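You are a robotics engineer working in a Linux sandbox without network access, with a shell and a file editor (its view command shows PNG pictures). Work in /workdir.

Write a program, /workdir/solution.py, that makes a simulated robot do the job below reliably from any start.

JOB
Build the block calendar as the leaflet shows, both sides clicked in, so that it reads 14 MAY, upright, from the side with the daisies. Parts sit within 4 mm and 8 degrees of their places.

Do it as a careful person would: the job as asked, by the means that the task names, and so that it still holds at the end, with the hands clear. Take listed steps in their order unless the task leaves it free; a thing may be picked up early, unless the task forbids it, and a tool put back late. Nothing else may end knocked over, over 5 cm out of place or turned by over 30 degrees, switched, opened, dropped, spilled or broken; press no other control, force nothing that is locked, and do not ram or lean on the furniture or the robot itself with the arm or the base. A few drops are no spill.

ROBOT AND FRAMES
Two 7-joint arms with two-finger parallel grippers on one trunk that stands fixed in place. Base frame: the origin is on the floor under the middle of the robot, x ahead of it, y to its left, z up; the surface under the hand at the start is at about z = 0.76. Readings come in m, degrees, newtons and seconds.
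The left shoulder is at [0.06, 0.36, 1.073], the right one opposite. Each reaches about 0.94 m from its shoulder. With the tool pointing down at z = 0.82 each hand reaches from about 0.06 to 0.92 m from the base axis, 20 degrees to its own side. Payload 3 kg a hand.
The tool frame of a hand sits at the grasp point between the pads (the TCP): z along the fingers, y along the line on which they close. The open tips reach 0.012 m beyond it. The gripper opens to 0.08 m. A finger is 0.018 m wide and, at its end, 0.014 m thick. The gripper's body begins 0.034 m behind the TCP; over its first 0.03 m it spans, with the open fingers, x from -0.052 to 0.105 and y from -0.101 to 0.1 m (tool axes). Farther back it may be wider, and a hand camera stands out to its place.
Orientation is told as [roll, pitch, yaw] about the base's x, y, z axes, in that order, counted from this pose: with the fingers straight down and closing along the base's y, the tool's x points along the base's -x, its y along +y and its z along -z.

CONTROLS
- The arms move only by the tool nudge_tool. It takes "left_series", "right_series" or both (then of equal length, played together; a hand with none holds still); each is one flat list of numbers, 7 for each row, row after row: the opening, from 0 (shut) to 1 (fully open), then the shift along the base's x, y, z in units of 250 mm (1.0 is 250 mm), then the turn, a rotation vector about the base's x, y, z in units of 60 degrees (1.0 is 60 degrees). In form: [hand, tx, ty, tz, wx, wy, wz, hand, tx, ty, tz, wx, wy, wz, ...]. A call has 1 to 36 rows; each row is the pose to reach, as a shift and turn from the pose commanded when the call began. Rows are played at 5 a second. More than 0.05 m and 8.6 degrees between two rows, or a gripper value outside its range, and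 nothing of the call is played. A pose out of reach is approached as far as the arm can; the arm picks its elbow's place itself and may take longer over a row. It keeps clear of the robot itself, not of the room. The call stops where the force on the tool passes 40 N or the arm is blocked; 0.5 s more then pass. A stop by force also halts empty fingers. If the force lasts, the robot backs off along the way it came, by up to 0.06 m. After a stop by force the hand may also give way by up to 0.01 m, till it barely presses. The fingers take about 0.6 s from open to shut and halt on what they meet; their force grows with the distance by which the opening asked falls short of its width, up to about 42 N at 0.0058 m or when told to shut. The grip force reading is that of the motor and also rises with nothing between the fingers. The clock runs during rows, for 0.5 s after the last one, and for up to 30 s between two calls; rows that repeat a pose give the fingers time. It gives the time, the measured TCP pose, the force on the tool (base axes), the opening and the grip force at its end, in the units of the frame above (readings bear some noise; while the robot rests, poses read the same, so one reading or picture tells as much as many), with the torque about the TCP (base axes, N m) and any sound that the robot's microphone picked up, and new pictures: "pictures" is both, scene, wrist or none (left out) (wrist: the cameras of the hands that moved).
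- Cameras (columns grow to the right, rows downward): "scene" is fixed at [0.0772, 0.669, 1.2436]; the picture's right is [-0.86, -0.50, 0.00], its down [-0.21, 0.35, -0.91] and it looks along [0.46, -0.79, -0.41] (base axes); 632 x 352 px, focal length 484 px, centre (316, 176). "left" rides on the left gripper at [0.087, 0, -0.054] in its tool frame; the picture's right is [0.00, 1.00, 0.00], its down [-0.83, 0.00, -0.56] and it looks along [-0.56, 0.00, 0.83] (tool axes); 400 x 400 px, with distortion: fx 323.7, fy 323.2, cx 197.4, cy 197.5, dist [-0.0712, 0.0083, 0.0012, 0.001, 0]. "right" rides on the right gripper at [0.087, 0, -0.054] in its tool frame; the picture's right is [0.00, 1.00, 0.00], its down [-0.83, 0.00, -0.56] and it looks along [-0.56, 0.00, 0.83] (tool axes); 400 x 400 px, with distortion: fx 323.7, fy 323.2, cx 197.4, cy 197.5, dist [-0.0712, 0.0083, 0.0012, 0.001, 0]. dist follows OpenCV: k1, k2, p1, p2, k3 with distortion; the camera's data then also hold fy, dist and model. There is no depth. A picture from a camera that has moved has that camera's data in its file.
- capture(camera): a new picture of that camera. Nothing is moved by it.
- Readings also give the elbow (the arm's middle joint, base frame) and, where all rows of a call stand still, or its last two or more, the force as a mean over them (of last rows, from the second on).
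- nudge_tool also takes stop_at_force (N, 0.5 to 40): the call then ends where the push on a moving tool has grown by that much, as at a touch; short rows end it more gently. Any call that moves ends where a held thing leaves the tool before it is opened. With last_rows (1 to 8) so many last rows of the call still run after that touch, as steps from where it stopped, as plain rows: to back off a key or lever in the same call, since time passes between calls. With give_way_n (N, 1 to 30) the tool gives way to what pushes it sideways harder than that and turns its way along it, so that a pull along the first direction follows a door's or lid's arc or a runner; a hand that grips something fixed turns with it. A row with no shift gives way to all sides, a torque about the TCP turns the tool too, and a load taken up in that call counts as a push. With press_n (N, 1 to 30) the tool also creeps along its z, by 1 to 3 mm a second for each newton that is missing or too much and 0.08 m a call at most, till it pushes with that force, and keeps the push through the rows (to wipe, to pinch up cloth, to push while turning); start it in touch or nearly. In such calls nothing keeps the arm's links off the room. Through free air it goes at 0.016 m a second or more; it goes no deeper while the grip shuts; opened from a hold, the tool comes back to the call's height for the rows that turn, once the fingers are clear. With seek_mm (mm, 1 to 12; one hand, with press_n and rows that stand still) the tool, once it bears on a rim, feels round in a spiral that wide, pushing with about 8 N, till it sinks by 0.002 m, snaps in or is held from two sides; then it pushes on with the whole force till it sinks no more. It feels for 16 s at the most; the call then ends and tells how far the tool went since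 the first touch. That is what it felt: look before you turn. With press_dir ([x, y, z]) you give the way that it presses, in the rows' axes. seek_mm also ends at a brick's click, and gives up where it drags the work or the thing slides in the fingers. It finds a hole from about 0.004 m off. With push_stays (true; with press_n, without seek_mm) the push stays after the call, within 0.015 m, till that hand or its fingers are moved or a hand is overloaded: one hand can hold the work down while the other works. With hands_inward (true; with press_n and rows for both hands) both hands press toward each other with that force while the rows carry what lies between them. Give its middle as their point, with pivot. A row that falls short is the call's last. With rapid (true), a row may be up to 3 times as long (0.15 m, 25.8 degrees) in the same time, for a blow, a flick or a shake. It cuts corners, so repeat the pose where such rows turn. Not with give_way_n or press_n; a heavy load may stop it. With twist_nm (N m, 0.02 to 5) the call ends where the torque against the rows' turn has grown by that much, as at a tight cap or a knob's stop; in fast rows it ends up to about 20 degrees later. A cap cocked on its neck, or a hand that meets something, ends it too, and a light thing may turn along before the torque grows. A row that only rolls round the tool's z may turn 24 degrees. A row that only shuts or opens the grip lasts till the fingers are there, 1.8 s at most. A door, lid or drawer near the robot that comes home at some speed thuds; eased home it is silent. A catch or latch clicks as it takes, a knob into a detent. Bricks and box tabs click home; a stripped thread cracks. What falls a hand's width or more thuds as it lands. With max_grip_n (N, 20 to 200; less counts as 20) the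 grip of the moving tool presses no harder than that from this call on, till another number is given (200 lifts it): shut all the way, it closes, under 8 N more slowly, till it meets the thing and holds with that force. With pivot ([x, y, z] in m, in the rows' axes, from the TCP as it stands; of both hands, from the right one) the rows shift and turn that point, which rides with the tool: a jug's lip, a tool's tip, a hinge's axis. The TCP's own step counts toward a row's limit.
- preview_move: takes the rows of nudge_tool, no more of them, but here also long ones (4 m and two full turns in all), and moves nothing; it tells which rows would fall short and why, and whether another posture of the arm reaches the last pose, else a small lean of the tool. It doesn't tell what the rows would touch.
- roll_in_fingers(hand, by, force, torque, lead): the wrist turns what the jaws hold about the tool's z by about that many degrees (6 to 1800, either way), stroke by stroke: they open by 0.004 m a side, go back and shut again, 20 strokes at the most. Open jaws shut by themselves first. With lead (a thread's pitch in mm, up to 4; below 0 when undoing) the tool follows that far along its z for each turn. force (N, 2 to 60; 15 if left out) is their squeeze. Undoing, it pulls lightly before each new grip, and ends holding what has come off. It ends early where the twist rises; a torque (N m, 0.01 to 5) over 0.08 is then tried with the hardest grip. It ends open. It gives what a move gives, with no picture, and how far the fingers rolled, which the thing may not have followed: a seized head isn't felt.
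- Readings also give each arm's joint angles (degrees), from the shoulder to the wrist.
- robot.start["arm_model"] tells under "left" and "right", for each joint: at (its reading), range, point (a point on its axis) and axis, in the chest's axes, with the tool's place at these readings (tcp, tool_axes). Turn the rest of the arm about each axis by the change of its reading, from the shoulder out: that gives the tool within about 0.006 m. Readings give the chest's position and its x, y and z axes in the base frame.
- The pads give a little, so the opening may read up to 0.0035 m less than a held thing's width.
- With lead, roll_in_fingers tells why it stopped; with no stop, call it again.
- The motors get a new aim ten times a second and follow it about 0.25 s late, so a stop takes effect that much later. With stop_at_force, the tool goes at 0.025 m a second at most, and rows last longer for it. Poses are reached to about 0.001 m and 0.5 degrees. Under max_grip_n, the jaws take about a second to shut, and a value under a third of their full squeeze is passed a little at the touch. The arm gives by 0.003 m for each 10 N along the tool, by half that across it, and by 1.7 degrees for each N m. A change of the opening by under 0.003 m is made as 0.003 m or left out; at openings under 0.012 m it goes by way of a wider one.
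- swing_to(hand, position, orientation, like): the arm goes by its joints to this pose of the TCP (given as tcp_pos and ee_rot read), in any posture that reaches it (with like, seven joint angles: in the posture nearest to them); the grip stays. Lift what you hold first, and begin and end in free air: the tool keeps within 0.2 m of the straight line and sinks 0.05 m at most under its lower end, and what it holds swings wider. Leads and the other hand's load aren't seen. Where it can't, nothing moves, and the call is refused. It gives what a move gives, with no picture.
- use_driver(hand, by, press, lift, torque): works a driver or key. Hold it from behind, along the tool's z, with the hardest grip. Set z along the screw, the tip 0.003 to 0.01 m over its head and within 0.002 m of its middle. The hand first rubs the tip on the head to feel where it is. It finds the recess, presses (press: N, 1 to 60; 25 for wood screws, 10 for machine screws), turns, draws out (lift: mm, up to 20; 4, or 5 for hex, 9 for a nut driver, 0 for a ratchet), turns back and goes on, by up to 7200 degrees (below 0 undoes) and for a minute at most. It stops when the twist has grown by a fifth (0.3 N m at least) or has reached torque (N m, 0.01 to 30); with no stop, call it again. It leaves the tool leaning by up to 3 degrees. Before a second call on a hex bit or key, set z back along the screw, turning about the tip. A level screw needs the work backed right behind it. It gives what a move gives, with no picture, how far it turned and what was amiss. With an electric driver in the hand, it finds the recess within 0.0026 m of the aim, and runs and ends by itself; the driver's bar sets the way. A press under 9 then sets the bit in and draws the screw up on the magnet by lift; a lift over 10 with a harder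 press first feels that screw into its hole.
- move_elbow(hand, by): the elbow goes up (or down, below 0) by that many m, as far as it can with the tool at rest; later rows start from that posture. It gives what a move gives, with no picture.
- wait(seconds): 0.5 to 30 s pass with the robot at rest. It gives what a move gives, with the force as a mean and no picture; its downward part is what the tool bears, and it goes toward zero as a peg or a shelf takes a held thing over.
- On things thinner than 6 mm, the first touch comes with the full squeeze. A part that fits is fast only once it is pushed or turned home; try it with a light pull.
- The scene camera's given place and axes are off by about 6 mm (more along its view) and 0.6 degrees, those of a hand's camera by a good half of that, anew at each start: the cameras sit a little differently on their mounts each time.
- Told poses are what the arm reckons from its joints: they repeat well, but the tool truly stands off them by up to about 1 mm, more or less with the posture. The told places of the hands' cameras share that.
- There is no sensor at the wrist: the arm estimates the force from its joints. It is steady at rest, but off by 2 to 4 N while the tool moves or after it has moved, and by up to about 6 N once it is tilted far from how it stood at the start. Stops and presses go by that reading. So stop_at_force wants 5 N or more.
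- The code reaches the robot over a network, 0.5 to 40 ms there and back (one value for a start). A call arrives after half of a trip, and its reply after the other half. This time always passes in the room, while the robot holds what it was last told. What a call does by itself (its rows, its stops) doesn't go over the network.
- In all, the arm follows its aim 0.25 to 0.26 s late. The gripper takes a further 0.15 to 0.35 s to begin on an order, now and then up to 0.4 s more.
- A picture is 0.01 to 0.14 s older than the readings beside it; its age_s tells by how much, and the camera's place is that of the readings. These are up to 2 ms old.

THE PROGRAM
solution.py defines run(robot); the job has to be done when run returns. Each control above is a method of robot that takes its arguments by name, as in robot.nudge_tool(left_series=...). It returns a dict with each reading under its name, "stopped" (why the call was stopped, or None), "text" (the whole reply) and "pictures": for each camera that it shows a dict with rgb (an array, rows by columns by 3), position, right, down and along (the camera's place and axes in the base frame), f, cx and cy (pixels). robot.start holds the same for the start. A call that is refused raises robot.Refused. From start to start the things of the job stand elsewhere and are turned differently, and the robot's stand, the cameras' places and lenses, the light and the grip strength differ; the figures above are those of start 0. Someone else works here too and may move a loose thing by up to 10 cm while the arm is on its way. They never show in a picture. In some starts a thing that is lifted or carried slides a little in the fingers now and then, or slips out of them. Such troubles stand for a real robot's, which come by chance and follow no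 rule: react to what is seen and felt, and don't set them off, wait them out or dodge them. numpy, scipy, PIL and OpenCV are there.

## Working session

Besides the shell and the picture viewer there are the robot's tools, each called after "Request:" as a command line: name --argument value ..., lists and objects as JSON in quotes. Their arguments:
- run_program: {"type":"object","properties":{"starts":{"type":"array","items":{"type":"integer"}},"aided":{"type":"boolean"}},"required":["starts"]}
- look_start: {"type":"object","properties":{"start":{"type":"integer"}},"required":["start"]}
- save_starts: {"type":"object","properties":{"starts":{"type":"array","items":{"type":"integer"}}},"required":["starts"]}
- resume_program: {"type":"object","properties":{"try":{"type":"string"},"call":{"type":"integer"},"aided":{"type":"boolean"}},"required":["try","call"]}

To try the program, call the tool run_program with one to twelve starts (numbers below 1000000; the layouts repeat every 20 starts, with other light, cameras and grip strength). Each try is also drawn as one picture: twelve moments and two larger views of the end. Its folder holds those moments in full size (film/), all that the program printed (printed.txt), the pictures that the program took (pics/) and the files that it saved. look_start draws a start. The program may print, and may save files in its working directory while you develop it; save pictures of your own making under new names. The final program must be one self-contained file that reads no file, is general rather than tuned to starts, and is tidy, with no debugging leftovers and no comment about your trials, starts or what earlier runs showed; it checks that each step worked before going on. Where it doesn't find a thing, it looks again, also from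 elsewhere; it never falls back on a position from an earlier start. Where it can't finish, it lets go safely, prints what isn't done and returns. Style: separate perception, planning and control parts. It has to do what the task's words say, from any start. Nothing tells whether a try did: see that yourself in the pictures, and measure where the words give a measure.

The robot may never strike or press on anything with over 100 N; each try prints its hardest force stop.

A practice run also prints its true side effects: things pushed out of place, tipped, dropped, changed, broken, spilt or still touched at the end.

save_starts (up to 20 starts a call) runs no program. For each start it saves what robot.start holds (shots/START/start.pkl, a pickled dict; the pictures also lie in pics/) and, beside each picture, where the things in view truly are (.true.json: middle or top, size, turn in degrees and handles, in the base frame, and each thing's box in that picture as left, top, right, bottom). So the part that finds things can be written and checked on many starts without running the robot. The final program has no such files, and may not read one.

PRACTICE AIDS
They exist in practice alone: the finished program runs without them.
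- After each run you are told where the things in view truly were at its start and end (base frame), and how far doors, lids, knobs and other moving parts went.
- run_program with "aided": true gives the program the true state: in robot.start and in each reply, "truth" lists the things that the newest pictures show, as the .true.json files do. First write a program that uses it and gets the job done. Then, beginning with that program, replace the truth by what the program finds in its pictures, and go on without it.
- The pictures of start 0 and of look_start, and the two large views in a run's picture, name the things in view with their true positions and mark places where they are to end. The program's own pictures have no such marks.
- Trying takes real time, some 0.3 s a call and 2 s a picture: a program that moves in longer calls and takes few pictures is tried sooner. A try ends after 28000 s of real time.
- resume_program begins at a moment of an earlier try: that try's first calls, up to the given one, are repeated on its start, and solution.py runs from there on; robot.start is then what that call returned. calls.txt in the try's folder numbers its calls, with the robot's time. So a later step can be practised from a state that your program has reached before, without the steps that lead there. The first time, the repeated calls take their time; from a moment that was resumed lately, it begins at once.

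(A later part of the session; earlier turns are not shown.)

```bash
cd /workdir; sed -n 1,260p src/20_percept.py
```

```text
# ======================================================================================
# Perception
# ======================================================================================

# Colours as (log red/green, log blue/green), with their spread along and across the hue.
COLOURS = {
    "teal": (-0.42, -0.10, 0.11, 0.08), "cream": (0.05, -0.12, 0.10, 0.07),
    "wood": (0.24, -0.39, 0.11, 0.06), "green": (-0.39, -0.62, 0.18, 0.10),
    "orange": (0.46, -0.76, 0.15, 0.08), "yellow": (0.15, -1.05, 0.28, 0.09),
    "pink": (0.47, 0.04, 0.14, 0.08), "blue": (-0.46, 0.30, 0.14, 0.08),
    "purple": (0.42, 0.68, 0.22, 0.10),
}
# What a colour may pass for from afar, where it is thin or in glare, and how much that counts.
LOOKALIKES = [("orange", "wood", 0.5), ("pink", "cream", 0.3), ("wood", "cream", 0.3),
              ("yellow", "cream", 0.25)]


def camera_pose(shot):
    """The place that a picture's camera is told to have: x right, y down, z along its view."""
    axes = np.column_stack([shot["right"], shot["down"], shot["along"]])
    return pose(shot["position"], Rotation.from_matrix(axes).as_matrix())


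class Picture:
    """A picture of a hand's camera, freed of distortion."""

    def __init__(self, shot, mount, tool, gap):
        lens = np.array([[shot["f"], 0, shot["cx"]], [0, shot.get("fy", shot["f"]), shot["cy"]],
                         [0, 0, 1.0]])
        height, width = shot["rgb"].shape[:2]
        maps = cv2.initUndistortRectifyMap(lens, np.array(shot.get("dist", np.zeros(5))), None,
                                           lens, (width, height), cv2.CV_32FC1)
        self.rgb = cv2.remap(shot["rgb"].astype(np.float32), *maps, cv2.INTER_CUBIC,
                             borderMode=cv2.BORDER_REPLICATE).clip(0, 255)
        self.told = camera_pose(shot)
        self.lens, self.size, self.tool, self.mount = lens, np.array([width, height]), tool, mount
        self.fingers = finger_boxes(gap).moved(tool)
        self.range = (self.told[2, 3] - TABLE_HEIGHT) / max(-self.told[2, 2], 0.3)

    @property
    def camera(self):
        return self.told @ self.mount.correction

    def homogeneous(self, points):
        camera = self.camera
        return (np.asarray(points) - camera[:3, 3]) @ camera[:3, :3] @ self.lens.T

    def project(self, points):
        scaled = self.homogeneous(points)
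        return scaled[..., :2] / np.maximum(scaled[..., 2:], 1e-3)

    def on_plane(self, pixels, height):
        """Where the pixels' rays meet the level plane at that height."""
        camera = self.camera
        rays = np.insert(pixels, 2, 1.0, axis=1) @ np.linalg.inv(self.lens).T @ camera[:3, :3].T
        return camera[:3, 3] + rays * ((height - camera[2, 3]) / np.minimum(rays[:, 2:], -1e-3))

    def shows(self, points, blockers=None, border=3):
        """Tells for each point whether it is in the picture and not hidden."""
        pixels = self.project(points)
        seen = ((pixels > border) & (pixels < self.size - 1 - border)).all(1)
        hiders = [self.fingers.grown(self.mount.slack)] + ([blockers] if blockers else [])
        seen[seen] = ~Boxes.union(hiders).hide(points[seen], self.camera[:3, 3])
        return seen

    def likeness(self):
        """For each colour and pixel, how probable it is that the pixel has that colour."""
        return classify_colours(self.rgb, LOOKALIKES if self.range > 0.27 else [])

    def edginess(self):
        """How near each pixel is to an edge: one image for each 30 degrees, stacked in rows."""
        smooth = cv2.GaussianBlur(self.rgb, (0, 0), 1.0)
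        down, right = np.gradient(2 * smooth / (3 + 0.02 * smooth.mean(2, keepdims=True)),
                                  axis=(0, 1))
        window, images = (1 + 2 * round(1.2 * MM * self.lens[0, 0] / self.range),) * 2, []
        for way in np.exp(1j * np.radians(range(0, 180, 30))):
            change = (right + 1j * down) * np.complex64(way).conj()
            contrast = np.linalg.norm(change.imag, axis=2) - np.linalg.norm(change.real, axis=2)
            images.append(cv2.blur(cv2.dilate(1 - 2 / (2 + contrast.clip(0)), np.ones(window)),
                                   window))
        return np.vstack(images)


def sample(image, pixels, interpolation=cv2.INTER_LINEAR):
    """The image's values at an array of pixels that has at least two leading axes."""
    grid = pixels.reshape(len(pixels), -1, 2).astype(np.float32)
    values = cv2.remap(image, grid, None, interpolation, borderMode=cv2.BORDER_REPLICATE)
    return values.reshape(pixels.shape[:-1] + image.shape[2:])


def classify_colours(rgb, lookalikes):
    """The colours' probabilities in a picture, whose cast is judged by the board's teal."""
    smooth = np.sqrt(cv2.GaussianBlur(rgb * rgb, (0, 0), 1.2))
    logs = np.log(smooth + 4)
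    chroma = np.dstack([logs[..., 0] - logs[..., 1], logs[..., 2] - logs[..., 1]])
    cast = chroma - np.float32(COLOURS["teal"][:2])
    board = (np.abs(cast) < 0.2).all(2) & (smooth[..., 1] > 25) & (smooth[..., 1] < 245)
    if board.sum() > 3000:
        chroma -= 0.7 * np.median(cast[board], axis=0)
    noise = (2.5 / (smooth[..., 1] + 4)) ** 2
    glare = 0.1 * np.clip((smooth.max(2) - 235) / 20, 0, 1)
    scores = {}
    for name, (red, blue, along, across) in COLOURS.items():
        hue = unit(np.float32([red, blue]))
        offset = chroma - np.float32([red, blue])
        radial, lateral = offset @ hue, offset @ np.float32([-hue[1], hue[0]])
        misfit = (radial ** 2 / (along ** 2 + noise + glare * (radial < 0) * (red ** 2 + blue ** 2))
                  + lateral ** 2 / (across ** 2 + noise + 0.1 * glare))
        scores[name] = (1 + misfit / 8) ** -5
    total = sum(scores.values()) + 0.002
    likeness = {name: (score / total).astype(np.float32) for name, score in scores.items()}
    for name, other, share in lookalikes:
        likeness[name] = likeness[name] + np.float32(share * scores[other] / total)
    return likeness


def spread(shift, spin, axes=np.eye(3)):
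    """The uncertainty of a pose: millimetres along and degrees about the given axes."""
    scales = np.concatenate([np.broadcast_to(shift, 3) * MM, np.radians(np.broadcast_to(spin, 3))])
    return np.kron(np.eye(2), axes) * scales


class Traces:
    """The contrast across short pieces of a shape's edges, as the pictures show it.

    grain: by how many pixels a piece may be off; more than one where it is close to the lens
    """

    STEP = 0.5
    PIECE = 14
    SAMPLES = np.linspace(-0.9, 0.9, 9)

    def __init__(self, shape, frame, pictures, blockers, reach):
        self.offsets = np.arange(-reach, reach + self.STEP / 2, self.STEP)
        blockers = Boxes.union([shape.solids.moved(frame), blockers])
        found = [self._trace(shape, frame, picture, blockers) for picture in pictures]
        self.slopes, self.contrast, self.weights = (np.concatenate(field) for field in zip(*found))
        self.grain = np.maximum(0.33 * MM * np.linalg.norm(self.slopes[:, :3], axis=1), 1.0)

    def _trace(self, shape, frame, picture, blockers):
        ends = apply(frame, shape.edges)
        lengths = np.linalg.norm(np.diff(picture.project(ends), axis=1)[:, 0], axis=1)
        lengths[(picture.homogeneous(ends)[..., 2] < 0.01).any(1)] = 0
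        counts = np.where(lengths < 7, 0, np.clip(np.round(lengths / self.PIECE), 1, 30))
        edge = np.repeat(np.arange(len(ends)), counts.astype(int))
        rank = np.arange(len(edge)) - np.searchsorted(edge, edge)
        share = (1 - 4 / lengths[edge]) / counts[edge]
        along = (2 / lengths[edge])[:, None] + share[:, None] * (
            rank[:, None] + 0.5 + self.SAMPLES / 2)
        points = ends[edge, :1] + along[..., None] * np.diff(ends, axis=1)[edge]
        seen = picture.shows(points[:, ::4].reshape(-1, 3), blockers).reshape(-1, 3).all(1)
        insets = shape.edge_insets(apply(inverse(frame), picture.camera[:3, 3]))
        points = (points + (insets @ frame[:3, :3].T)[edge, None])[seen]
        if not len(points):
            return np.zeros((0, 6)), np.zeros((0, len(self.offsets))), np.zeros(0)

        pixels = picture.project(points)
        way = pixels[:, -1] - pixels[:, 0]
        length = np.linalg.norm(way, axis=1)
        normal = way[:, ::-1] * (-1, 1) / length[:, None]
        steps = np.arange(-2, len(self.offsets) + 2) * self.STEP + self.offsets[0]
        grid = pixels[:, :, None] + normal[:, None, None] * steps[:, None]
        profile = sample(picture.rgb, grid).mean(1)
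        change = np.linalg.norm(profile[:, 4:] - profile[:, :-4], axis=2)
        contrast = change / (3.0 + 0.02 * profile[:, 2:-2].mean(2))

        middle = points[:, len(self.SAMPLES) // 2]
        nudged = picture.project(middle[:, None] + np.eye(3) * 1e-5)
        slope = ((nudged - picture.project(middle)[:, None]) @ normal[..., None])[..., 0] / 1e-5
        slopes = np.hstack([slope, np.cross(middle - frame[:3, 3], slope)])
        return slopes, contrast, np.minimum(length / self.PIECE, 1.2)

    def best_twist(self, uncertainty):
        """Tries a grid of poses for the one that lays the most edge on contrast."""
        effect = self.slopes @ uncertainty
        directions = np.linalg.svd(effect * self.weights[:, None], full_matrices=False)[2][:3]
        grids = []
        for direction in directions:
            moves = np.abs(effect @ direction)
            pixels = max(np.percentile(moves, 85), 0.75 * moves.max(), 1e-3)
            count = int(min(2.5 * pixels, self.offsets[-1]) / 1.2)
            grids.append(np.arange(-count, count + 1) * 1.2 / pixels)
        trials = np.stack(np.meshgrid(*grids), -1).reshape(-1, 3) @ directions
        merit = np.pad(self.contrast / (self.contrast + 4), ((0, 0), (1, 1)), constant_values=0.2)
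        index = (trials @ effect.T - self.offsets[0]) / self.STEP + 1.5
        index = np.clip(index, 0, merit.shape[1] - 1).astype(int)
        score = merit[np.arange(len(merit)), index] @ self.weights / self.weights.sum()
        return uncertainty @ trials[np.argmax(score - 0.004 * (trials ** 2).sum(1))]

    def matches(self, twist, tolerance):
        """For each piece the place and the strength of the peak that fits this twist best."""
        before, peak, after = self.contrast[:, :-2], self.contrast[:, 1:-1], self.contrast[:, 2:]
        places = self.offsets[1:-1] + self.STEP / 2 * (before - after) / np.minimum(
            before - 2 * peak + after, -1e-6)
        strength = np.where((peak > before) & (peak >= after), np.clip((peak - 1) / 2, 0, 1), 0)
        misfit = (places - (self.slopes @ twist)[:, None]) / self.grain[:, None]
        nearness = np.exp(-0.5 * (misfit / tolerance) ** 2)
        best = np.arange(len(peak)), np.argmax(strength * np.sqrt(peak) * nearness, axis=1)
        return places[best], strength[best]


class Sighting:
    """A fitted pose.

    support: the share of the visible edges that the pictures bear out
    length: how many pieces of edge are visible
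    firmness: the support in that level direction in which it is least
    colour: the share of the visible faces that has the part's colour
    doubt: what speaks against it otherwise
    """

    def __init__(self, frame, support=0.0, length=0.0, information=np.zeros((6, 6))):
        self.pose, self.support, self.length, self.information = frame, support, length, information
        self.firmness = self.colour = self.in_view = self.doubt = 0.0

    @property
    def merit(self):
        return (self.support * min(self.colour / 0.7, 1.0) * min(self.in_view / 0.5, 1.0)
                - self.doubt)

    @property
    def rank(self):
        """Of two sightings of the same part, the one of higher rank is to be believed."""
        return self.merit + 0.6 * self.colour


def fit_edges(shape, guess, pictures, uncertainty, blockers, reach=14):
    """The pose near the guess at which the shape's edges lie on those in the pictures."""
    traces = Traces(shape, guess, pictures, blockers, reach)
    if len(traces.weights) < 6:
        return Sighting(guess)
    frame = twisted(guess, traces.best_twist(uncertainty))
    prior = np.linalg.inv(uncertainty @ uncertainty.T)
    for tolerance in (2.5, 1.5, 1.0):
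        traces = Traces(shape, frame, pictures, blockers, 5)
        if len(traces.weights) < 6:
            return Sighting(guess)
        twist, drift = np.zeros(6), twist_between(guess, frame)
        for _ in range(4):
            places, strength = traces.matches(twist, tolerance)
            misfit = (places - traces.slopes @ twist) / traces.grain
            weights = (traces.weights * strength / (1 + (2 * misfit / tolerance) ** 2) ** 1.5
                       / (0.6 * traces.grain) ** 2)
            information = traces.slopes.T @ (traces.slopes * weights[:, None])
            twist = np.linalg.solve(information + prior,
                                    traces.slopes.T @ (weights * places) - prior @ drift)
        frame = twisted(frame, twist)
    borne_out = traces.weights * np.minimum(2 * strength, 1) * (np.abs(misfit) < 1.0)
    length = traces.weights.sum()
    sighting = Sighting(frame, borne_out.sum() / length, length, information)
    ways = traces.slopes[:, :2].T / np.linalg.norm(traces.slopes[:, :3], axis=1)
    sighting.firmness = np.linalg.eigvals(np.linalg.solve(
        ways * traces.weights @ ways.T + 2 * np.eye(2), ways * borne_out @ ways.T)).real.min()
    return sighting
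```

```bash
cd /workdir; cat src/23_marks.py; ls runs | wc -l; du -sh runs; grep -l "search_tumbled .* side" runs/*/trace.txt | tr '\n' ' '; sed -n 80,120p dev/lib.py
```

```text
DIGITS = """
....+++.... .....++.... ....+++.... ....+++.... ......+++.. ....+++.... .+++++++++.
..+#####... ...+###.... ..+#####+.. ..######+.. .....####.. ...#####+.. .#########.
..###+###.. ..#####.... .+##+++##+. .+##++###.. ....+####.. ..##+.+##.. .++++++###.
.+##...##.. .+#++##.... .+##...##+. .##+...##+. ....#####.. .+##...+... .......##..
.##+...##+. ....+##.... .......##+. .......##+. ...+#++##.. .##+....... ......+#+..
.##+...##+. ....+##.... ......+##+. ......###.. ...#+.+##.. .##++##+... ......##...
.##+...###. ....+##.... .....+###.. ....####... ..##..+##.. .########.. .....##+...
.##+...###. ....+##.... ....+###... ....####+.. .+#+..+##.. .###...##+. ....+##....
.##+...##+. ....+##.... ...+##+.... .......##+. .##...###.. .##+...###. ....##+....
.##+...##+. ....+##.... ..+##+..... .......###. +#########+ .##+...+##. ....##.....
.+##...##.. ....+##.... .+##+...... .##+...###. +#########+ .+##...##+. ...+##.....
..##++###.. ..+.+##+... .####+++++. .####+###+. ......+##.. ..###+###.. ...###.....
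..+#####... .#########. .#########. ..######+.. ......+##.. ...#####+.. ...###.....
....+++.... .+++++++++. .++++++++.. ....+++.... .......++.. ........... ...++......
"""
MONTHS = """
.....................+.......... ...+++..++...++.++...+..++++++.. .....++........+.......+....+...
....+##...##+...##+..##..+#+.... ...+##+.#+...##.##+..#+.##++++.. .....###.##...+#.##....##..+#+..
....+##+..##+..+###..+#+.##..... ....+#+.#+...##.###..#+.#+...... .....+##.##...##.##....+#++##...
....+###.+##+..+#+#+..####+..... .....#+.#+...##.###+.#+.##...... ......##.##...##.##.....####....
....+###+###+..##+##...###...... .....#+.#+...##.#++#+#+.#####+.. ......##.##...##.##......##+....
....+#+###+#+.+##+##...##+...... .....#+.#+...#+.#+.###+.##...... ......##.##...##.##......##.....
....+#+###+##.###+##+..##....... .+#++#+.##..+#+.#+..##+.##...... ...+++##.##+.+##.##+.....##.....
....+#++##+##+##...##..##+...... .+####..+####+..#+..+#+.######.. ...####+.+#####+.####++..##.....
.....+..+..+++++...++..++....... ................................ ....+++....+++....+++++...+.....
"""


def glyphs(names, cell, drawing):
    """The drawn glyphs by name, each as its pixel's size and its picture, two pixels a cell."""
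    columns = zip(*(line.split() for line in drawing.strip().splitlines()))
    inks = [np.float32([[".+#".index(sign) for sign in row] for row in rows]) for rows in columns]
    return {name: (cell / 2, cv2.resize(-ink, None, fx=2, fy=2)) for name, ink in zip(names, inks)}


GLYPHS = {**glyphs("0123467", 2 * MM, DIGITS), **glyphs(["MAY", "JUNE", "JULY"], 1 * MM, MONTHS)}


def mark_evidence(shape, frame, mark, picture, blockers):
    """Above 0 where the picture shows the mark on that face, below 0 where it shows another."""
    name, normal, up = mark
    pitch, glyph = GLYPHS[name]
    middle = normal * abs(shape.half @ normal)
    to_eye = apply(inverse(frame), picture.camera[:3, 3]) - middle
    sharpness = pitch * picture.lens[0, 0] * (to_eye @ normal) / (to_eye @ to_eye)
    if sharpness < 0.15:
        return 0.0
    sizes = np.add(glyph.shape, (4, round(4 * MM / pitch)))
    down, across = (np.arange(size) - (size - 1) / 2 for size in sizes)
    points = apply(frame, middle + pitch * (across[:, None] * np.cross(up, normal)
                                            - down[:, None, None] * up))
    rows, columns = (np.round(np.linspace(3, size - 4, 6)).astype(int) for size in sizes)
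    if picture.shows(points[np.ix_(rows, columns)].reshape(-1, 3), blockers).mean() < 0.85:
        return 0.0
    patch = sample(picture.rgb, picture.project(points)).sum(2)
    match = cv2.matchTemplate(patch, glyph, cv2.TM_CCOEFF_NORMED).max()
    return min(sharpness / 0.6, 1.0) * (max(match, 0.0) ** 2 - 0.4)


def read_marks(part, frame, pictures, blockers):
    """Turns a fitted pose so that the part's marks are where the pictures show them.

    Returns that pose and its lead over the next best way to turn it.
    """
    options = [frame @ same for same in part.shape.symmetries]
    scores = np.array([sum(mark_evidence(part.shape, option, mark, picture, blockers)
                           for mark in part.marks for picture in pictures) for option in options])
    second, best = np.argsort(scores)[-2:]
    return options[best], scores[best] - max(scores[second], 0.0)
126
2.5G	runs
runs/027_start9/trace.txt runs/028_start11/trace.txt runs/028_start17/trace.txt runs/028_start5/trace.txt runs/029_start21/trace.txt runs/029_start22/trace.txt runs/029_start24/trace.txt runs/029_start26/trace.txt runs/029_start28/trace.txt runs/033_start21/trace.txt runs/033_start25/trace.txt runs/033_start32/trace.txt runs/034_start32/trace.txt runs/038_start44/trace.txt runs/041_start62/trace.txt     except EOFError: pass
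    for q in sorted(glob.glob('/workdir/runs/*_'+run.split('_')[-1]+'/log.pkl'))[::-1]:
        if len(st['pictures'])<3:
            try: st=pickle.load(open(q,'rb'))
            except EOFError: pass
    r=Stub(); r.start=st; H=[Hand(r,h) for h in('left','right')]
    sc=Scene(best[1]); sc.poses={BYNAME[k]:v for k,v in best[2].items()}; sc.built=[BYNAME[k] for k in best[3]]; sc.read={BYNAME[k] for k in best[4]}; sc.gift_box=best[6]
    def note(upto):
        for name,k,kw,rep in calls:
            if k<=upto and isinstance(rep,dict) and 'left_tcp_pos' in rep:
                for h in H: h._note(rep); h.aim=h.tool
    for h,c,l in zip(H,best[5],best[7]): h.mount.correction=c; h.mount.slack=1.5*MM; h.load=l and Load(BYNAME[l[0]],l[1],l[2])
    def pic(k):
        note(k); rep=[c for c in calls if c[1]==k and c[0]=='capture'][0][3]; name=list(rep['pictures'])[0]
        p=H[name=='right'].picture(rep['pictures'][name]); p.truth={t['name']:t for t in rep.get('truth',[])}; note(n); return p
    note(n); return sc,H,pic
```

```bash
cd /workdir; cat src/30_plan_arm.py src/32_plan_route.py
```

```text
# ======================================================================================
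# Planning
# ======================================================================================

def wrapped(angle):
    """An angle in radians, brought within half a turn of zero."""
    return (angle + np.pi) % (2 * np.pi) - np.pi


def tool_yaw(frames):
    """How far each tool pose is turned about the vertical, in radians."""
    turned = frames[..., :3, :3] @ TOOL_DOWN
    return np.arctan2(turned[..., 1, 0] - turned[..., 0, 1], turned[..., 0, 0] + turned[..., 1, 1])


def lean_of(frames):
    """By how many degrees each tool pose is off pointing straight down."""
    return np.degrees(np.arccos(np.clip(-frames[..., 2, 2], -1, 1)))


def tool_pose(position, yaw, lean=0.0, sway=0.0):
    """A tool that points down at a yaw, then leans about its y and sways about its x."""
    return pose(position, turn(EZ, yaw) @ TOOL_DOWN @ turn(EY, lean) @ turn(EX, sway))


class Kinematics:
    """An arm's chain of joints. It tells what is in reach with the elbow about upright."""

    USED = np.radians([(-120, 120), (-70, 90), (-60, 60), (34, 167), (-100, 100), (-24, 165),
                       (-199, 109)])

    def __init__(self, model, chest):
        self.points = apply(chest, model["point"])
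        self.axes = np.array([chest[:3, :3] @ unit(np.array(axis)) for axis in model["axis"]])
        self.rest = np.radians(model["at"])
        axes = Rotation.from_matrix(np.array(model["tool_axes"]).T).as_matrix()
        self.tool = chest @ pose(model["tcp"], axes)
        self.shoulder = self.points[0]

    def _bearing(self, frames):
        way = frames[..., :3, 3] - self.shoulder
        return np.arctan2(way[..., 1], way[..., 0])

    def wrist_yaw(self, frames):
        """The tool's yaw, counted the way round that the last joint can turn."""
        middle = (tool_yaw(self.tool) + self._bearing(frames) - self._bearing(self.tool)
                  + np.sign(self.axes[6, 2]) * (self.USED[6].mean() - self.rest[6]))
        return middle + wrapped(tool_yaw(frames) - middle)

    def _forward(self, angles):
        """The tool's rotations, positions and Jacobians."""
        rotation = np.broadcast_to(np.eye(3), (len(angles), 3, 3))
        origin = np.zeros((len(angles), 3))
        axes, points = [], []
        for axis, point, angle in zip(self.axes, self.points, (angles - self.rest).T):
            axes.append(rotation @ axis)
            points.append(rotation @ point + origin)
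            skew = np.cross(np.eye(3), axis)
            rotation = rotation @ (np.eye(3) + np.multiply.outer(np.sin(angle), skew)
                                   + np.multiply.outer(1 - np.cos(angle), skew @ skew))
            origin = points[-1] - rotation @ point
        position = rotation @ self.tool[:3, 3] + origin
        axes, points = np.stack(axes, 1), np.stack(points, 1)
        jacobian = np.concatenate([np.cross(axes, position[:, None] - points), axes], 2)
        return rotation @ self.tool[:3, :3], position, jacobian.transpose(0, 2, 1)

    def solve(self, frames):
        """The joint angles for each pose, and whether they reach it."""
        swing = self._bearing(frames) - self._bearing(self.tool)
        angles = np.tile(np.radians([0.0, 30, 0, 90, 0, 60, 0]), (len(frames), 1))
        angles[:, 0] = self.rest[0] + self.rest[2] + np.sign(self.axes[0, 2]) * swing
        angles[:, 6] = self.rest[6] + np.sign(self.axes[6, 2]) * (
            self.wrist_yaw(frames) - tool_yaw(self.tool) - swing)
        for _ in range(9):
            rotation, position, jacobian = self._forward(angles)
            spin = np.cross(rotation, frames[:, :3, :3], axis=1).sum(2) / 2
            error = np.hstack([frames[:, :3, 3] - position, spin])
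            slopes = jacobian.transpose(0, 2, 1)
            step = (slopes @ np.linalg.solve(jacobian @ slopes + 1e-5 * np.eye(6),
                                             error[..., None]))[..., 0]
            angles += step / np.maximum(np.abs(step).max(1, keepdims=True) / 0.5, 1)
        return angles, np.abs(error).max(1) < 2 * MM

    def room(self, frames):
        """By how many degrees the joints stay within their use; below 0 out of reach."""
        frames = np.asarray(frames).reshape(-1, 4, 4)
        if not len(frames):
            return np.zeros(0)
        angles, reached = self.solve(frames)
        room = np.minimum(angles - self.USED[:, 0], self.USED[:, 1] - angles)
        return np.where(reached, np.degrees(room.min(1)), -90.0)

    def between(self, start, end, shares):
        """Poses on the straight way between two poses, turning as the wrist can."""
        ends = np.array([start, end])
        yaws = self.wrist_yaw(ends)
        spins = Rotation.from_rotvec(np.outer(yaws, EZ))
        tilts = (spins.inv() * Rotation.from_matrix(ends[:, :3, :3] @ TOOL_DOWN)).as_rotvec()
        mix = np.column_stack([1 - shares, shares])
        rotations = Rotation.from_rotvec(np.outer(mix @ yaws, EZ)) * Rotation.from_rotvec(
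            mix @ tilts)
        frames = np.tile(np.eye(4), (len(shares), 1, 1))
        frames[:, :3, :3] = rotations.as_matrix() @ TOOL_DOWN
        frames[:, :3, 3] = mix @ ends[:, :3, 3]
        return frames

    def steps(self, start, end, stride, angle):
        """How many steps of at most that stride and angle the way takes."""
        ends = np.array([start, end])
        yaw = np.degrees(np.abs(np.diff(self.wrist_yaw(ends))[0]))
        own = [turn(EZ, -np.degrees(tool_yaw(frame))) @ frame[:3, :3] for frame in ends]
        lean = distance_and_angle(pose(rotation=own[0]), pose(rotation=own[1]))[1]
        length = np.linalg.norm(end[:3, 3] - start[:3, 3])
        return max(1, int(np.ceil(max(length / stride, (yaw + lean) / angle))))

    def along(self, waypoints, stride=0.012, angle=6.0):
        """Closely spaced poses along the waypoints, without the first one."""
        legs = []
        for start, end in zip(waypoints, waypoints[1:]):
            count = self.steps(start, end, stride, angle)
            legs.append(self.between(start, end, np.arange(1, count + 1) / count))
        return np.concatenate(legs)


def plan_route(kinematics, start, goal, body, obstacles, margin):
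    """Waypoints that take the body (boxes in the tool's frame) clear of everything, or None."""
    ends = np.array([start, goal])
    tight = np.minimum(body.clearance(ends, obstacles), margin) - 1.5 * MM
    leeway = min(0.0, kinematics.room(ends).min()) - 4
    for height, retreat in route_options(ends[:, 2, 3].max()):
        bends = [] if height is None else [
            shifted(end, (-retreat, 0, height - end[2, 3])) for end in ends]
        waypoints = [start] + [bend for bend, end in zip(bends, ends)
                               if distance_and_angle(bend, end)[0] > 2 * MM] + [goal]
        frames = kinematics.along(waypoints)
        away = np.linalg.norm(frames[:, None, :3, 3] - ends[:, :3, 3], axis=2)
        wanted = np.minimum((tight + 0.15 * away).min(1), margin)
        if (kinematics.room(frames).min() > leeway
                and (body.clearance(frames, obstacles) >= wanted).all()):
            return waypoints
    return None


def route_options(height):
    """Straight on first; then ever higher, also drawn back toward the robot."""
    yield None, 0.0
    for rise in (0.0, 0.025, 0.05, 0.08, 0.12, 0.17, 0.23):
        for retreat in (0.0, 0.04, 0.1):
            if retreat < rise + 0.01:
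                yield height + rise, retreat


def viewpoints(hand, target, distances, obstacles, leans=(-15, 0, 15, 30), sways=(0,)):
    """All tool poses in reach and clear from which the hand's camera looks at the point.

    The point is seen above the picture's middle; with a load, well above it or beside it.
    """
    spots = [(0, -0.35, 1), (0.42, -0.05, 1), (-0.42, -0.05, 1)] if hand.load else [(0, -0.1, 1)]
    frames = []
    for yaw, lean, sway in itertools.product(range(0, 360, 15), leans, sways):
        frame = tool_pose((0, 0, 0), yaw, lean, sway)
        aimed_at = apply(frame @ hand.camera_on_tool, np.multiply.outer(distances, spots))
        frames += [shifted(frame, target - point) for point in aimed_at.reshape(-1, 3)]
    frames = np.array(frames)
    frames = frames[hand.kinematics.room(frames) > 4]
    return frames[hand.body().clearance(frames, obstacles) > 22 * MM]


def unseen_share(hand, frame, points, blockers):
    """How many of the points would be hidden or out of the picture with the tool at that pose."""
    camera = frame @ hand.camera_on_tool
    if hand.load:
        carried = hand.load.part.shape.blocks.moved(frame @ hand.load.pose)
        blockers = Boxes.union([blockers, carried])
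    x, y, z = apply(inverse(camera), points).T
    return np.mean(blockers.hide(points, camera[:3, 3]) | (np.maximum(abs(x), abs(y)) > 0.58 * z))


def aims_at(hand, target, distance):
    """Tells whether the hand's camera has the point well in its picture, within that distance."""
    x, y, z = apply(inverse(hand.aim @ hand.camera_on_tool), target)
    return 0.6 * distance < z < 1.1 * distance and abs(x) < 0.3 * z and abs(y + 0.1 * z) < 0.3 * z


def effort(hand, frames):
    """About how many seconds the hand takes to each of the poses."""
    yaws = hand.kinematics.wrist_yaw(frames) - hand.kinematics.wrist_yaw(hand.aim)
    return (np.linalg.norm(frames[:, :3, 3] - hand.aim[:3, 3], axis=1) / 0.15
            + np.abs(np.degrees(yaws)) / 35)


def calibration_views(hand, target, obstacles, count=7):
    """Views of the point that differ as much as they can, in the order of the wrist's turn."""
    frames = viewpoints(hand, target, (0.16, 0.2), obstacles, (-15, 0, 25), (-20, 0, 20))
    if len(frames) < count:
        return []
    rotations = frames[:, :3, :3].reshape(-1, 9)
    chosen = [int(np.argmin(effort(hand, frames)))]
    while len(chosen) < count:
        apart = np.linalg.norm(rotations[:, None] - rotations[chosen], axis=2).min(1)
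        chosen.append(int(np.argmax(apart)))
    views = frames[chosen][np.argsort(hand.kinematics.wrist_yaw(frames[chosen]))]
    return views if np.diff(effort(hand, views[[0, -1]])) > 0 else views[::-1]
```

```bash
cd /workdir; cat src/34_plan_grasp.py
```

```text
HOVER = 60 * MM
SLACK = 4 * MM
SAG = 16 * MM
SQUEEZE = 10 * MM

Transfer = collections.namedtuple("Transfer", "hand grasp width target final")


class Grasps:
    """The ways to hold a shape: tool poses in its frame, with their widths and drawbacks."""

    LEANS = (0, 8, -8, 15, -15, 22, -22, 30, -30, 37, -37, 44, -44, 51, -51)
    OFFSETS = np.array([0, 4, -4, 8, -8, 16, -16, 26, -26, 36, -36, 46, -46]) * MM
    TAB_OFFSETS = np.array([39, -39]) * MM

    def __init__(self, shape):
        found = []
        for axes in right_angle_turns():
            corners = shape.corners @ axes
            room = max(np.ptp(corners[:, 0]) / 2 - 10 * MM, 4.5 * MM)
            if shape is SIDE and axes[1, 1] and axes[2, 0]:
                room = shape.half[2] - 10 * MM
                found += self._entering(corners[8:], axes, self.TAB_OFFSETS, self.LEANS[:5])
            found += self._entering(corners, axes, self.OFFSETS[np.abs(self.OFFSETS) < room],
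                                    self.LEANS)
        tools, widths, costs = (np.array(field) for field in zip(*found))
        clear = HAND_BODY.clearance(tools, shape.blocks) > 3 * MM
        self.tools, self.widths, self.costs = tools[clear], widths[clear], costs[clear]
        self.symmetries = np.array(shape.symmetries)
        twins = (self.symmetries[:, None] @ self.tools).reshape(len(self.symmetries), -1, 16)
        self.twins = KDTree(self.tools.reshape(-1, 16)).query(twins)[1]

    @staticmethod
    def _entering(corners, axes, offsets, leans):
        """The grasps that close along the axes' y and come in along their z."""
        length, width, depth = np.ptp(corners, axis=0)
        if width > WIDEST_GAP - 3 * MM:
            return
        full = min(depth - 2.5 * MM, 0.42 * depth + 4.5 * MM)
        for bite, lean, offset in itertools.product(
                (full, 0.7 * full) if full > 9 * MM else (full,), leans, offsets):
            sine, cosine = np.sin(np.radians(lean)), np.cos(np.radians(lean))
            tip = max(12 * cosine + 6 * abs(sine), 10 * cosine + 9 * abs(sine)) * MM
            touch = max(FINGER_REACH - bite / 2, 2 * MM)
            position = (offset - touch * sine, 0, corners[:, 2].min() + bite - tip)
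            area = min(bite, 19 * MM) * min(length / 2 + 6 * MM - abs(offset), length, 18 * MM)
            cost = (150 * MM ** 2 / area + abs(offset) / (16 * MM) + abs(lean) / 100
                    + 0.3 * (bite < full) + 1.5 * (width > WIDEST_GAP - 10 * MM))
            yield pose(axes @ position, axes @ turn(EY, lean)), width, cost

    def costs_at(self, frames, hands, obstacles):
        """The cost of each grasp, by frame, hand and grasp; infinite where it won't do."""
        tools = np.asarray(frames)[:, None] @ self.tools
        costs = np.full((len(frames), len(hands), len(self.tools)), np.inf, np.float32)
        upright = (tools[..., 2, 2] < -0.4) & (np.abs(tools[..., 2, 1]) < 0.65)
        for width in np.unique(self.widths):
            at, grasp = np.nonzero(upright & (self.widths == width))
            costs[at, :, grasp] = approach_costs(tools[at, grasp], width + SLACK, hands, obstacles)
        return costs

    def any_way_round(self, frames, hands, obstacles):
        """The frames in all turns that keep the shape, and the grasps' costs at those."""
        costs = np.concatenate([self.costs_at([frame], hands, obstacles) for frame in frames])
        return ((np.asarray(frames)[:, None] @ self.symmetries).reshape(-1, 4, 4),
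                costs[:, :, self.twins].swapaxes(1, 2).reshape(-1, *costs.shape[1:]))


@functools.lru_cache
def grasps_of(shape):
    return Grasps(shape)


def grasp_costs(part, scene, hands, obstacles):
    """What it costs to take the part where it is, by hand and grasp."""
    grasps = grasps_of(part.shape)
    return grasps.costs_at([scene.poses[part]], hands, obstacles)[0] + grasps.costs


def way_in(tools):
    """The poses by which a tool comes to its place: first along the fingers, then straight down."""
    poses = np.repeat(np.asarray(tools)[None], 5, axis=0)
    for frames, share in zip(poses, (0.75, 0.75, 0.5, 0.25, 0)):
        frames[..., 2, 3] += share * HOVER
    poses[0, ..., :3, 3] -= 0.25 * HOVER * poses[0, ..., :3, 2]
    return poses


def approach_costs(tools, gap, hands, obstacles):
    """What it costs each hand to come down to each tool pose with the fingers that far apart."""
    costs = np.full((len(tools), len(hands)), np.inf)
    fingers, index = finger_boxes(gap), np.arange(len(tools))
    space = np.full(len(tools), Boxes.FAR)
    for stage in way_in(tools)[::-1]:
        raised = stage[index]
        space[index] = np.minimum(space[index], HAND_BODY.clearance(raised, obstacles))
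        index = index[(space[index] > 3 * MM) & (fingers.clearance(raised, obstacles) > 1.1 * MM)]
    tools = tools[index]
    room = np.column_stack([hand.kinematics.room(tools) for hand in hands])
    cramped = finger_boxes(gap + 6 * MM).clearance(tools, obstacles) < 1.1 * MM
    shared = cramped + (lean_of(tools) / 30) ** 2 + ((12 - space[index] / MM).clip(0) / 5) ** 2
    costs[index] = np.where(room > 0, shared[:, None] + ((20 - room).clip(0) / 12) ** 2, np.inf)
    return costs


def fits(hand, tool, gap, obstacles):
    """Tells whether the hand can still come to that pose, with less to spare than is planned."""
    return (hand.kinematics.room(tool)[0] > -4
            and HAND_BODY.clearance(tool, obstacles)[0] > 1.5 * MM
            and finger_boxes(gap).clearance(tool, obstacles)[0] > 0)


def widest_gap(tool, width, obstacles):
    """An opening with good room round a part that the hand can come down with, or None."""
    way = way_in(tool)[1:]
    if HAND_BODY.clearance(way, obstacles).min() > 1.5 * MM:
        for extra, margin in ((16, 1.5), (10, 1.5), (7, 1.0), (4, 0.3)):
            gap = min(width + extra * MM, WIDEST_GAP)
            if finger_boxes(gap).clearance(way, obstacles).min() > margin * MM:
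                return gap
    return None


def lift_over(part, target, things):
    """How high above the target the part is clear of everything, even if it sags in the grip."""
    lifts = np.arange(24, 100, 2) * MM
    space = part.shape.blocks.clearance([shifted(target, lift * EZ) for lift in lifts], things)
    return lifts[np.argmax((space > 5 * MM) | (lifts == lifts[-1]))] + SAG


def plan_put_down(hand, scene):
    """A pose in which the hand can set down what it holds, as it holds it."""
    part = hand.load.part
    rests = np.array([rest @ same for rest in staging_poses(part, scene)
                      for same in part.shape.symmetries])
    tools = rests @ inverse(hand.load.pose)
    costs = approach_costs(tools, hand.load.width + SLACK, [hand], scene.obstacles([part]))[:, 0]
    return rests[np.argmin(np.minimum(costs, 100 + 100 * tools[:, 2, 2]) + effort(hand, tools) / 5)]


def free_spots(part, scene, count):
    """Points on the board, apart from each other, with room for the part to be set down."""
    grid = [(x, y, 0) for x in range(-250, 251, 20) for y in range(-80, 61, 20)]
    points = apply(scene.board, np.array(grid) * MM)
    taken = Boxes.union([scene.things([part]), PUSH_LANE.moved(scene.poses[PLINTH])])
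    space = taken.distances(points + 10 * MM * EZ).min(1) - part.shape.radius
    near = (scene.poses[part] + scene.poses[PLINTH])[:3, 3] / 2
    merit = np.minimum(space, 0.04) - 0.08 * np.linalg.norm(points - near, axis=1)
    spots = []
    for point in points[np.argsort(-merit)][space[np.argsort(-merit)] > 8 * MM]:
        if len(spots) < count and all(np.linalg.norm(point - spot) > 0.075 for spot in spots):
            spots.append(point)
    return spots


def staging_poses(part, scene):
    """Poses for the part to rest in between two grasps; a side may also stand in the rack."""
    shape = part.shape
    poses = [shape.resting(turn(EZ, angle) @ shape.stance, *spot[:2], scene.floor)
             for spot in free_spots(part, scene, 4) for angle in range(0, shape.period, 30)]
    if shape is SIDE:
        others = [frame[:3, 3] for other, frame in scene.poses.items() if other is not part]
        poses += [seat for seat in scene.rack @ np.array(RACK_SEATS)
                  if np.linalg.norm(others - seat[:3, 3], axis=1).min() > 0.03]
    return poses


def tipped(part, frame, floor):
    """Poses on an edge from which the part tips into that pose when it is let go."""
    half, rotation, (x, y) = part.shape.half, frame[:3, :3], frame[:2, 3]
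    angle = 70 if part.shape in (SIDE, SLAB) else 20
    return [part.shape.resting(turn(rotation[:, axis], sign * angle) @ rotation, x, y, floor)
            for axis in range(3) for sign in (-1, 1)
            if abs(rotation[2, axis]) < 0.1 and half[axis] == half.max()]


class TransferPlanner:
    """Finds the next move of a part toward its place: straight there or by way of the board.

    mishaps: (hand, tool pose) of earlier grasps that went wrong; others are preferred, and a
    spot where that happened three times is given up
    """

    REGRASP = 4.0

    def __init__(self, part, scene, hands, mishaps=()):
        self.part, self.scene, self.hands, self.grasps = part, scene, hands, grasps_of(part.shape)
        self.obstacles = Boxes.union([scene.obstacles([part]), scene.calendar_before(part)])
        self.take = grasp_costs(part, scene, hands, scene.obstacles([part]))
        tools, failures = scene.poses[part] @ self.grasps.tools, 0
        for hand, tool in mishaps:
            alike = np.linalg.norm(tools[:, :3, :3] - tool[:3, :3], axis=(1, 2)) < 0.5
            self.take[hands.index(hand), alike] += 1.0
            failures += ((np.linalg.norm(tools[:, :3, 3] - tool[:3, 3], axis=1) < 7 * MM)
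                         & (np.abs(tools[:, :3, 1] @ tool[:3, 1]) > 0.9))
        self.take += np.where(failures < 3, failures, np.inf)
        self.targets = scene.set_downs(part)
        later = STEPS[STEPS.index(part):]
        in_calendar = [other for other in later if other in scene.poses
                       and scene.over_plinth(scene.poses[other][:3, 3])]
        self.put = self.grasps.costs_at(self.targets, hands, Boxes.union(
            [scene.obstacles([part] + in_calendar), scene.calendar_before(part)]))

    def onward(self):
        """The transfers that lead toward the part's place, the best one first."""
        if not np.isfinite(self.take).any() or not np.isfinite(self.put).any():
            return []
        found = self._ranked(self.take + self.put, self.targets, True)
        if not found or found[0][0] > self.take.min() + self.put.min() + self.REGRASP + 1.5:
            found += self._by_the_board(False)
        if min(found, key=lambda pair: pair[0], default=[np.inf])[0] > 14:
            found += self._by_the_board(True)
        return [transfer for _, transfer in sorted(found, key=lambda pair: pair[0])]

    def aside(self):
        """The transfers to a spot from which the part can be fetched when its turn comes."""
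        return [transfer for _, transfer in self._by_the_board(False, 50.0)]

    def _ranked(self, costs, targets, final, count=40):
        """The cheapest (cost, transfer) pairs from costs by target, hand and grasp."""
        order, ranked = np.argpartition(costs, count, axis=None)[:count], []
        for at, arm, index in zip(*np.unravel_index(order, costs.shape)):
            hand, grasp = self.hands[arm], self.grasps.tools[index]
            if np.isfinite(costs[at, arm, index]):
                tools = np.array([hand.aim, self.scene.poses[self.part] @ grasp,
                                  targets[at] @ grasp])
                turning = np.abs(np.diff(hand.kinematics.wrist_yaw(tools))) @ (0.03, 0.12)
                ranked.append((costs[at, arm, index] + turning, Transfer(
                    hand, grasp, self.grasps.widths[index], targets[at], final)))
        return sorted(ranked, key=lambda pair: pair[0])

    def _by_the_board(self, tipping, dead_end=np.inf):
        """Works back from the place, grasp by grasp, through the poses the part can rest in."""
        rests = staging_poses(self.part, self.scene)
        if not rests:
            return []
        edges = [(edge, index) for index, rest in enumerate(rests[:len(rests) // 2])
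                 for edge in tipped(self.part, rest, self.scene.floor) if tipping]
        releases, costs = self.grasps.any_way_round(
            rests + [edge for edge, _ in edges], self.hands, self.obstacles)
        turns = len(self.grasps.symmetries)
        settles = np.add.outer(np.array([*range(len(rests)), *(index for _, index in edges)])
                               * turns, np.arange(turns)).ravel()
        at_rest, to_go = costs[:len(rests) * turns], self.put.min(0)
        for _ in range(5):
            onward = np.minimum((at_rest + (self.grasps.costs + to_go)).min((1, 2)), dead_end)
            through = costs + np.float32(onward[settles, None, None] + self.REGRASP)
            to_go = np.minimum(to_go, through.min(0))
        return self._ranked(np.float32(self.take) + through, releases, False)


def in_the_way(part, scene, hands):
    """A part to be set aside before this one is fitted, or None.

    That is one that lies in the calendar too early, one that the growing calendar would hem
    in, or one that keeps the hands from taking this part or from pushing or sliding it.
    """
    def cost_now(taken, *without):
        return grasp_costs(taken, scene, hands, scene.obstacles([taken, *without])).min()

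    later = [other for other in STEPS[STEPS.index(part) + 1:] if other in scene.poses]
    for other in reversed(later):
        if scene.over_plinth(scene.poses[other][:3, 3]) and other not in scene.built:
            return other
    for other in later:
        if other not in scene.built and other.shape is not SIDE:
            turn_come = Boxes.union([scene.obstacles(STEPS[:STEPS.index(other) + 1]),
                                     scene.calendar_before(other)])
            then = grasp_costs(other, scene, hands, turn_come).min()
            if then > 5 and cost_now(other) < then - 2:
                return other
    if next_stroke(part, scene) is not None:
        lane = PUSH_LANE.moved(scene.poses[PLINTH])
        for other in reversed(later):
            if other.shape.blocks.clearance(scene.poses[other], lane)[0] < 0:
                return other
    if np.isinf(cost_now(part)):
        room = part.shape.blocks.moved(scene.poses[part])
        for other in [other for other in later if other.shape is not SIDE]:
            if (np.isfinite(cost_now(part, other))
                    or other.shape.blocks.clearance(scene.poses[other], room)[0] < 6 * MM):
                return other
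    return None


# A stroke runs along the y of its start, which is level with the part's underside.
Stroke = collections.namedtuple("Stroke", "start length result")
Push = collections.namedtuple("Push", "cost hand gap start end result")


class AskewBar:
    """A bar's ends in the calendar's axes, mirrored so that its right end is the one ahead.

    leading, trailing: how far each end's back corner is behind the sides' front edges
    play: how far the leading end is from the side next to it
    """

    def __init__(self, part, frame, scene):
        local = inverse(scene.poses[PLINTH]) @ frame
        yaw = twist_between(part.nearest_variant(part.place, local), local)[5]
        self.lead, self.yaw = (1 if yaw > 0 else -1), abs(yaw)
        self.x, self.y, self.z = local[:3, 3] * (self.lead, 1, 1)
        corners = BAR.half[:2] * [(-1, 1), (1, 1), (1, -1)]
        turned = corners @ turn(EZ, np.degrees(self.yaw))[:2, :2].T
        trailing, back, front = turned + (self.x, self.y)
        self.trailing_corner = trailing
        self.leading, self.trailing = back[1] - ENTRANCE, trailing[1] - ENTRANCE
        self.play = HALF_WAY_ACROSS - front[0] + max(ENTRANCE - front[1], 0) * np.tan(self.yaw)


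def way_down(part, target, lift, scene, final):
    """The steps by which a part comes down: how far to the calendar's right and how high.

    In the calendar, bars and cubes are brought up against a side, which then guides them.
    """
    top, bottom = lift - 3 * MM, -0.5 * MM
    if final and part.shape is BAR:
        bar = AskewBar(part, target, scene)
        clear, against, height = 0, (bar.play + 1 * MM) * bar.lead, 1.5 * MM
    elif final and part.shape is CUBE:
        outward = np.sign(part.place[0, 3])
        clear, against, height = -2.5 * MM * outward, 1.5 * MM * outward, 44 * MM
    else:
        return [(0, top), (0, bottom)]
    return [(clear, top), (clear, height), (against, height), (against, bottom)]


def next_stroke(part, scene):
    """The push that takes a bar on the plinth toward its place, or None if there is none.

    A bar that would catch on a side is first pushed sideways.
    """
    plinth, frame = scene.poses[PLINTH], scene.poses[part]
    if part.shape is not BAR or np.degrees(np.hypot(*scene.misplacement(part)[3:5])) > 5:
        return None
    bar = AskewBar(part, frame, scene)
    if (abs(bar.z - BAR.half[2]) > 2 * MM or abs(bar.x) > 12 * MM or np.degrees(bar.yaw) > 40
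            or bar.leading < 1.5 * MM or bar.y > part.place[1, 3]):
        return None
    if bar.trailing > 1.5 * MM or bar.play < 1.5 * MM:
        y = bar.y - BAR.half[1] / np.cos(bar.yaw) - 12 * MM * np.tan(bar.yaw) - 3 * MM
        return Stroke(plinth @ pose((bar.lead * bar.x, y, 0)),
                      part.place[1, 3] - BAR.half[1] + 0.6 * MM - y,
                      part.nearest_variant(scene.place(part), frame))
    x, y = bar.trailing_corner
    start = pose((bar.lead * (x - 3 * MM), min(y - 6 * MM, ENTRANCE - 12 * MM), 0),
                 turn(EZ, -90 * bar.lead))
    slant = max(y - start[1, 3] - 8 * MM, 0) * np.tan(bar.yaw)
    return Stroke(plinth @ start, bar.play + slant + 4.5 * MM,
                  shifted(frame, (bar.play + slant) * (plinth @ start)[:3, 1]))


def loosening_strokes(part, scene):
    """The strokes along its own axes by which a part can be slid; it may graze things then."""
    shape, frame, obstacles = part.shape, scene.poses[part], scene.obstacles([part])
    outline = apply(frame, np.linspace(*shape.edges.swapaxes(0, 1), 15).reshape(-1, 3))

    def space(frame):
        return shape.solids.clearance(shifted(frame, 1.5 * MM * EZ), obstacles)[0]

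    for way in [sign * axis for axis in frame[:3, :3].T if abs(axis[2]) < 0.7 for sign in (1, -1)]:
        middle, starts = pose(frame[:3, 3], turn(EZ, heading(way) - 90)), []
        x, y, z = apply(inverse(middle), outline).T
        for aside in (0, 0.55 * x.min(), 0.55 * x.max()):
            met = np.abs(x - aside) < FINGER_THICKNESS
            rear = y[met].min()
            starts.append(middle @ pose((aside, rear - 3 * MM, z[met & (y < rear + 5 * MM)].min())))
        for length in np.arange(15, 110, 15) * MM:
            moved = shifted(frame, length * middle[:3, 1])
            if (space(moved) < min(space(frame), 0) - 2 * MM - 0.15 * length
                    or scene.on_board(moved[:3, 3]) != scene.on_board(frame[:3, 3])):
                break
            level = scene.settled(part, moved)
            yield from (Stroke(start, length + 3 * MM, level if space(level) > 0 else moved)
                        for start in starts)


def pushes(part, stroke, gap, tools, scene, hands):
    """The pushes that make the stroke, from tool poses in the frame of its start."""
    ways = np.array([shifted(stroke.start, along * stroke.start[:3, 1]) @ tools
                     for along in np.linspace(0, stroke.length, 3)])
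    costs = np.max([approach_costs(way, gap, hands, scene.obstacles([part])) for way in ways], 0)
    costs += lean_of(tools)[:, None] / 20
    costs += np.column_stack([effort(hand, ways[0]) for hand in hands]) / 20
    clear = hand_boxes(gap).clearance(ways[0], part.shape.blocks.moved(scene.poses[part])) > 0
    return [Push(costs[index, arm], hands[arm], gap, *ways[::2, index], stroke.result)
            for index, arm in np.argwhere(np.isfinite(costs) & clear[:, None])]


def pushing_tools(gap, yaws):
    """Tool poses with the fingers' tips just behind and above the start of a stroke."""
    tools = []
    for yaw, lean in itertools.product(yaws, Grasps.LEANS[:13]):
        tool = tool_pose(15.5 * MM * EZ, yaw, lean)
        tool[1, 3] = -11 * MM if yaw % 180 else -gap / 2 - FINGER_THICKNESS
        tools.append(shifted(tool, -7 * MM * tool[:3, 2] * (1, 1, 0)))
    return np.array(tools)


def cheapest(options):
    return min(options, key=lambda option: option.cost, default=None)


def plan_push(part, scene, hands):
    """The best way to make a bar's next stroke with the back of a finger, or None."""
    stroke = next_stroke(part, scene)
    return stroke and cheapest(
        push for gap in (0.03, 0.05, 0.065, 0.08)
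        for push in pushes(part, stroke, gap, pushing_tools(gap, (0, 180)), scene, hands))


def plan_loosening(part, scene, hands, earlier):
    """The best push that slides a hemmed-in part toward where a hand can take it, or None.

    earlier: the pushes made so far; others are preferred
    """
    grasps, tools, options = grasps_of(part.shape), pushing_tools(0, (0, 90, 180, 270)), []
    spots = np.reshape(free_spots(part, scene, 4), (-1, 3))

    def to_go(frame):
        return np.linalg.norm(spots - frame[:3, 3], axis=1).min(initial=1.0)

    for stroke in loosening_strokes(part, scene):
        push = cheapest(pushes(part, stroke, 0, tools, scene, hands))
        if push is None:
            continue
        take = grasps.costs_at([stroke.result], hands, scene.obstacles([part])) + grasps.costs
        if np.isfinite(take).any() or to_go(stroke.result) < to_go(scene.poses[part]) - 5 * MM:
            off_middle = abs(apply(inverse(stroke.start), stroke.result[:3, 3])[0])
            repeats = sum(distance_and_angle(push.start, old.start)[0] < 7 * MM for old in earlier)
            lengths = stroke.length + 2 * to_go(stroke.result) + 5 * off_middle
            options.append(push._replace(
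                cost=push.cost + min(take.min(), 20) + 20 * repeats + lengths / 0.04))
    return cheapest(options)
```

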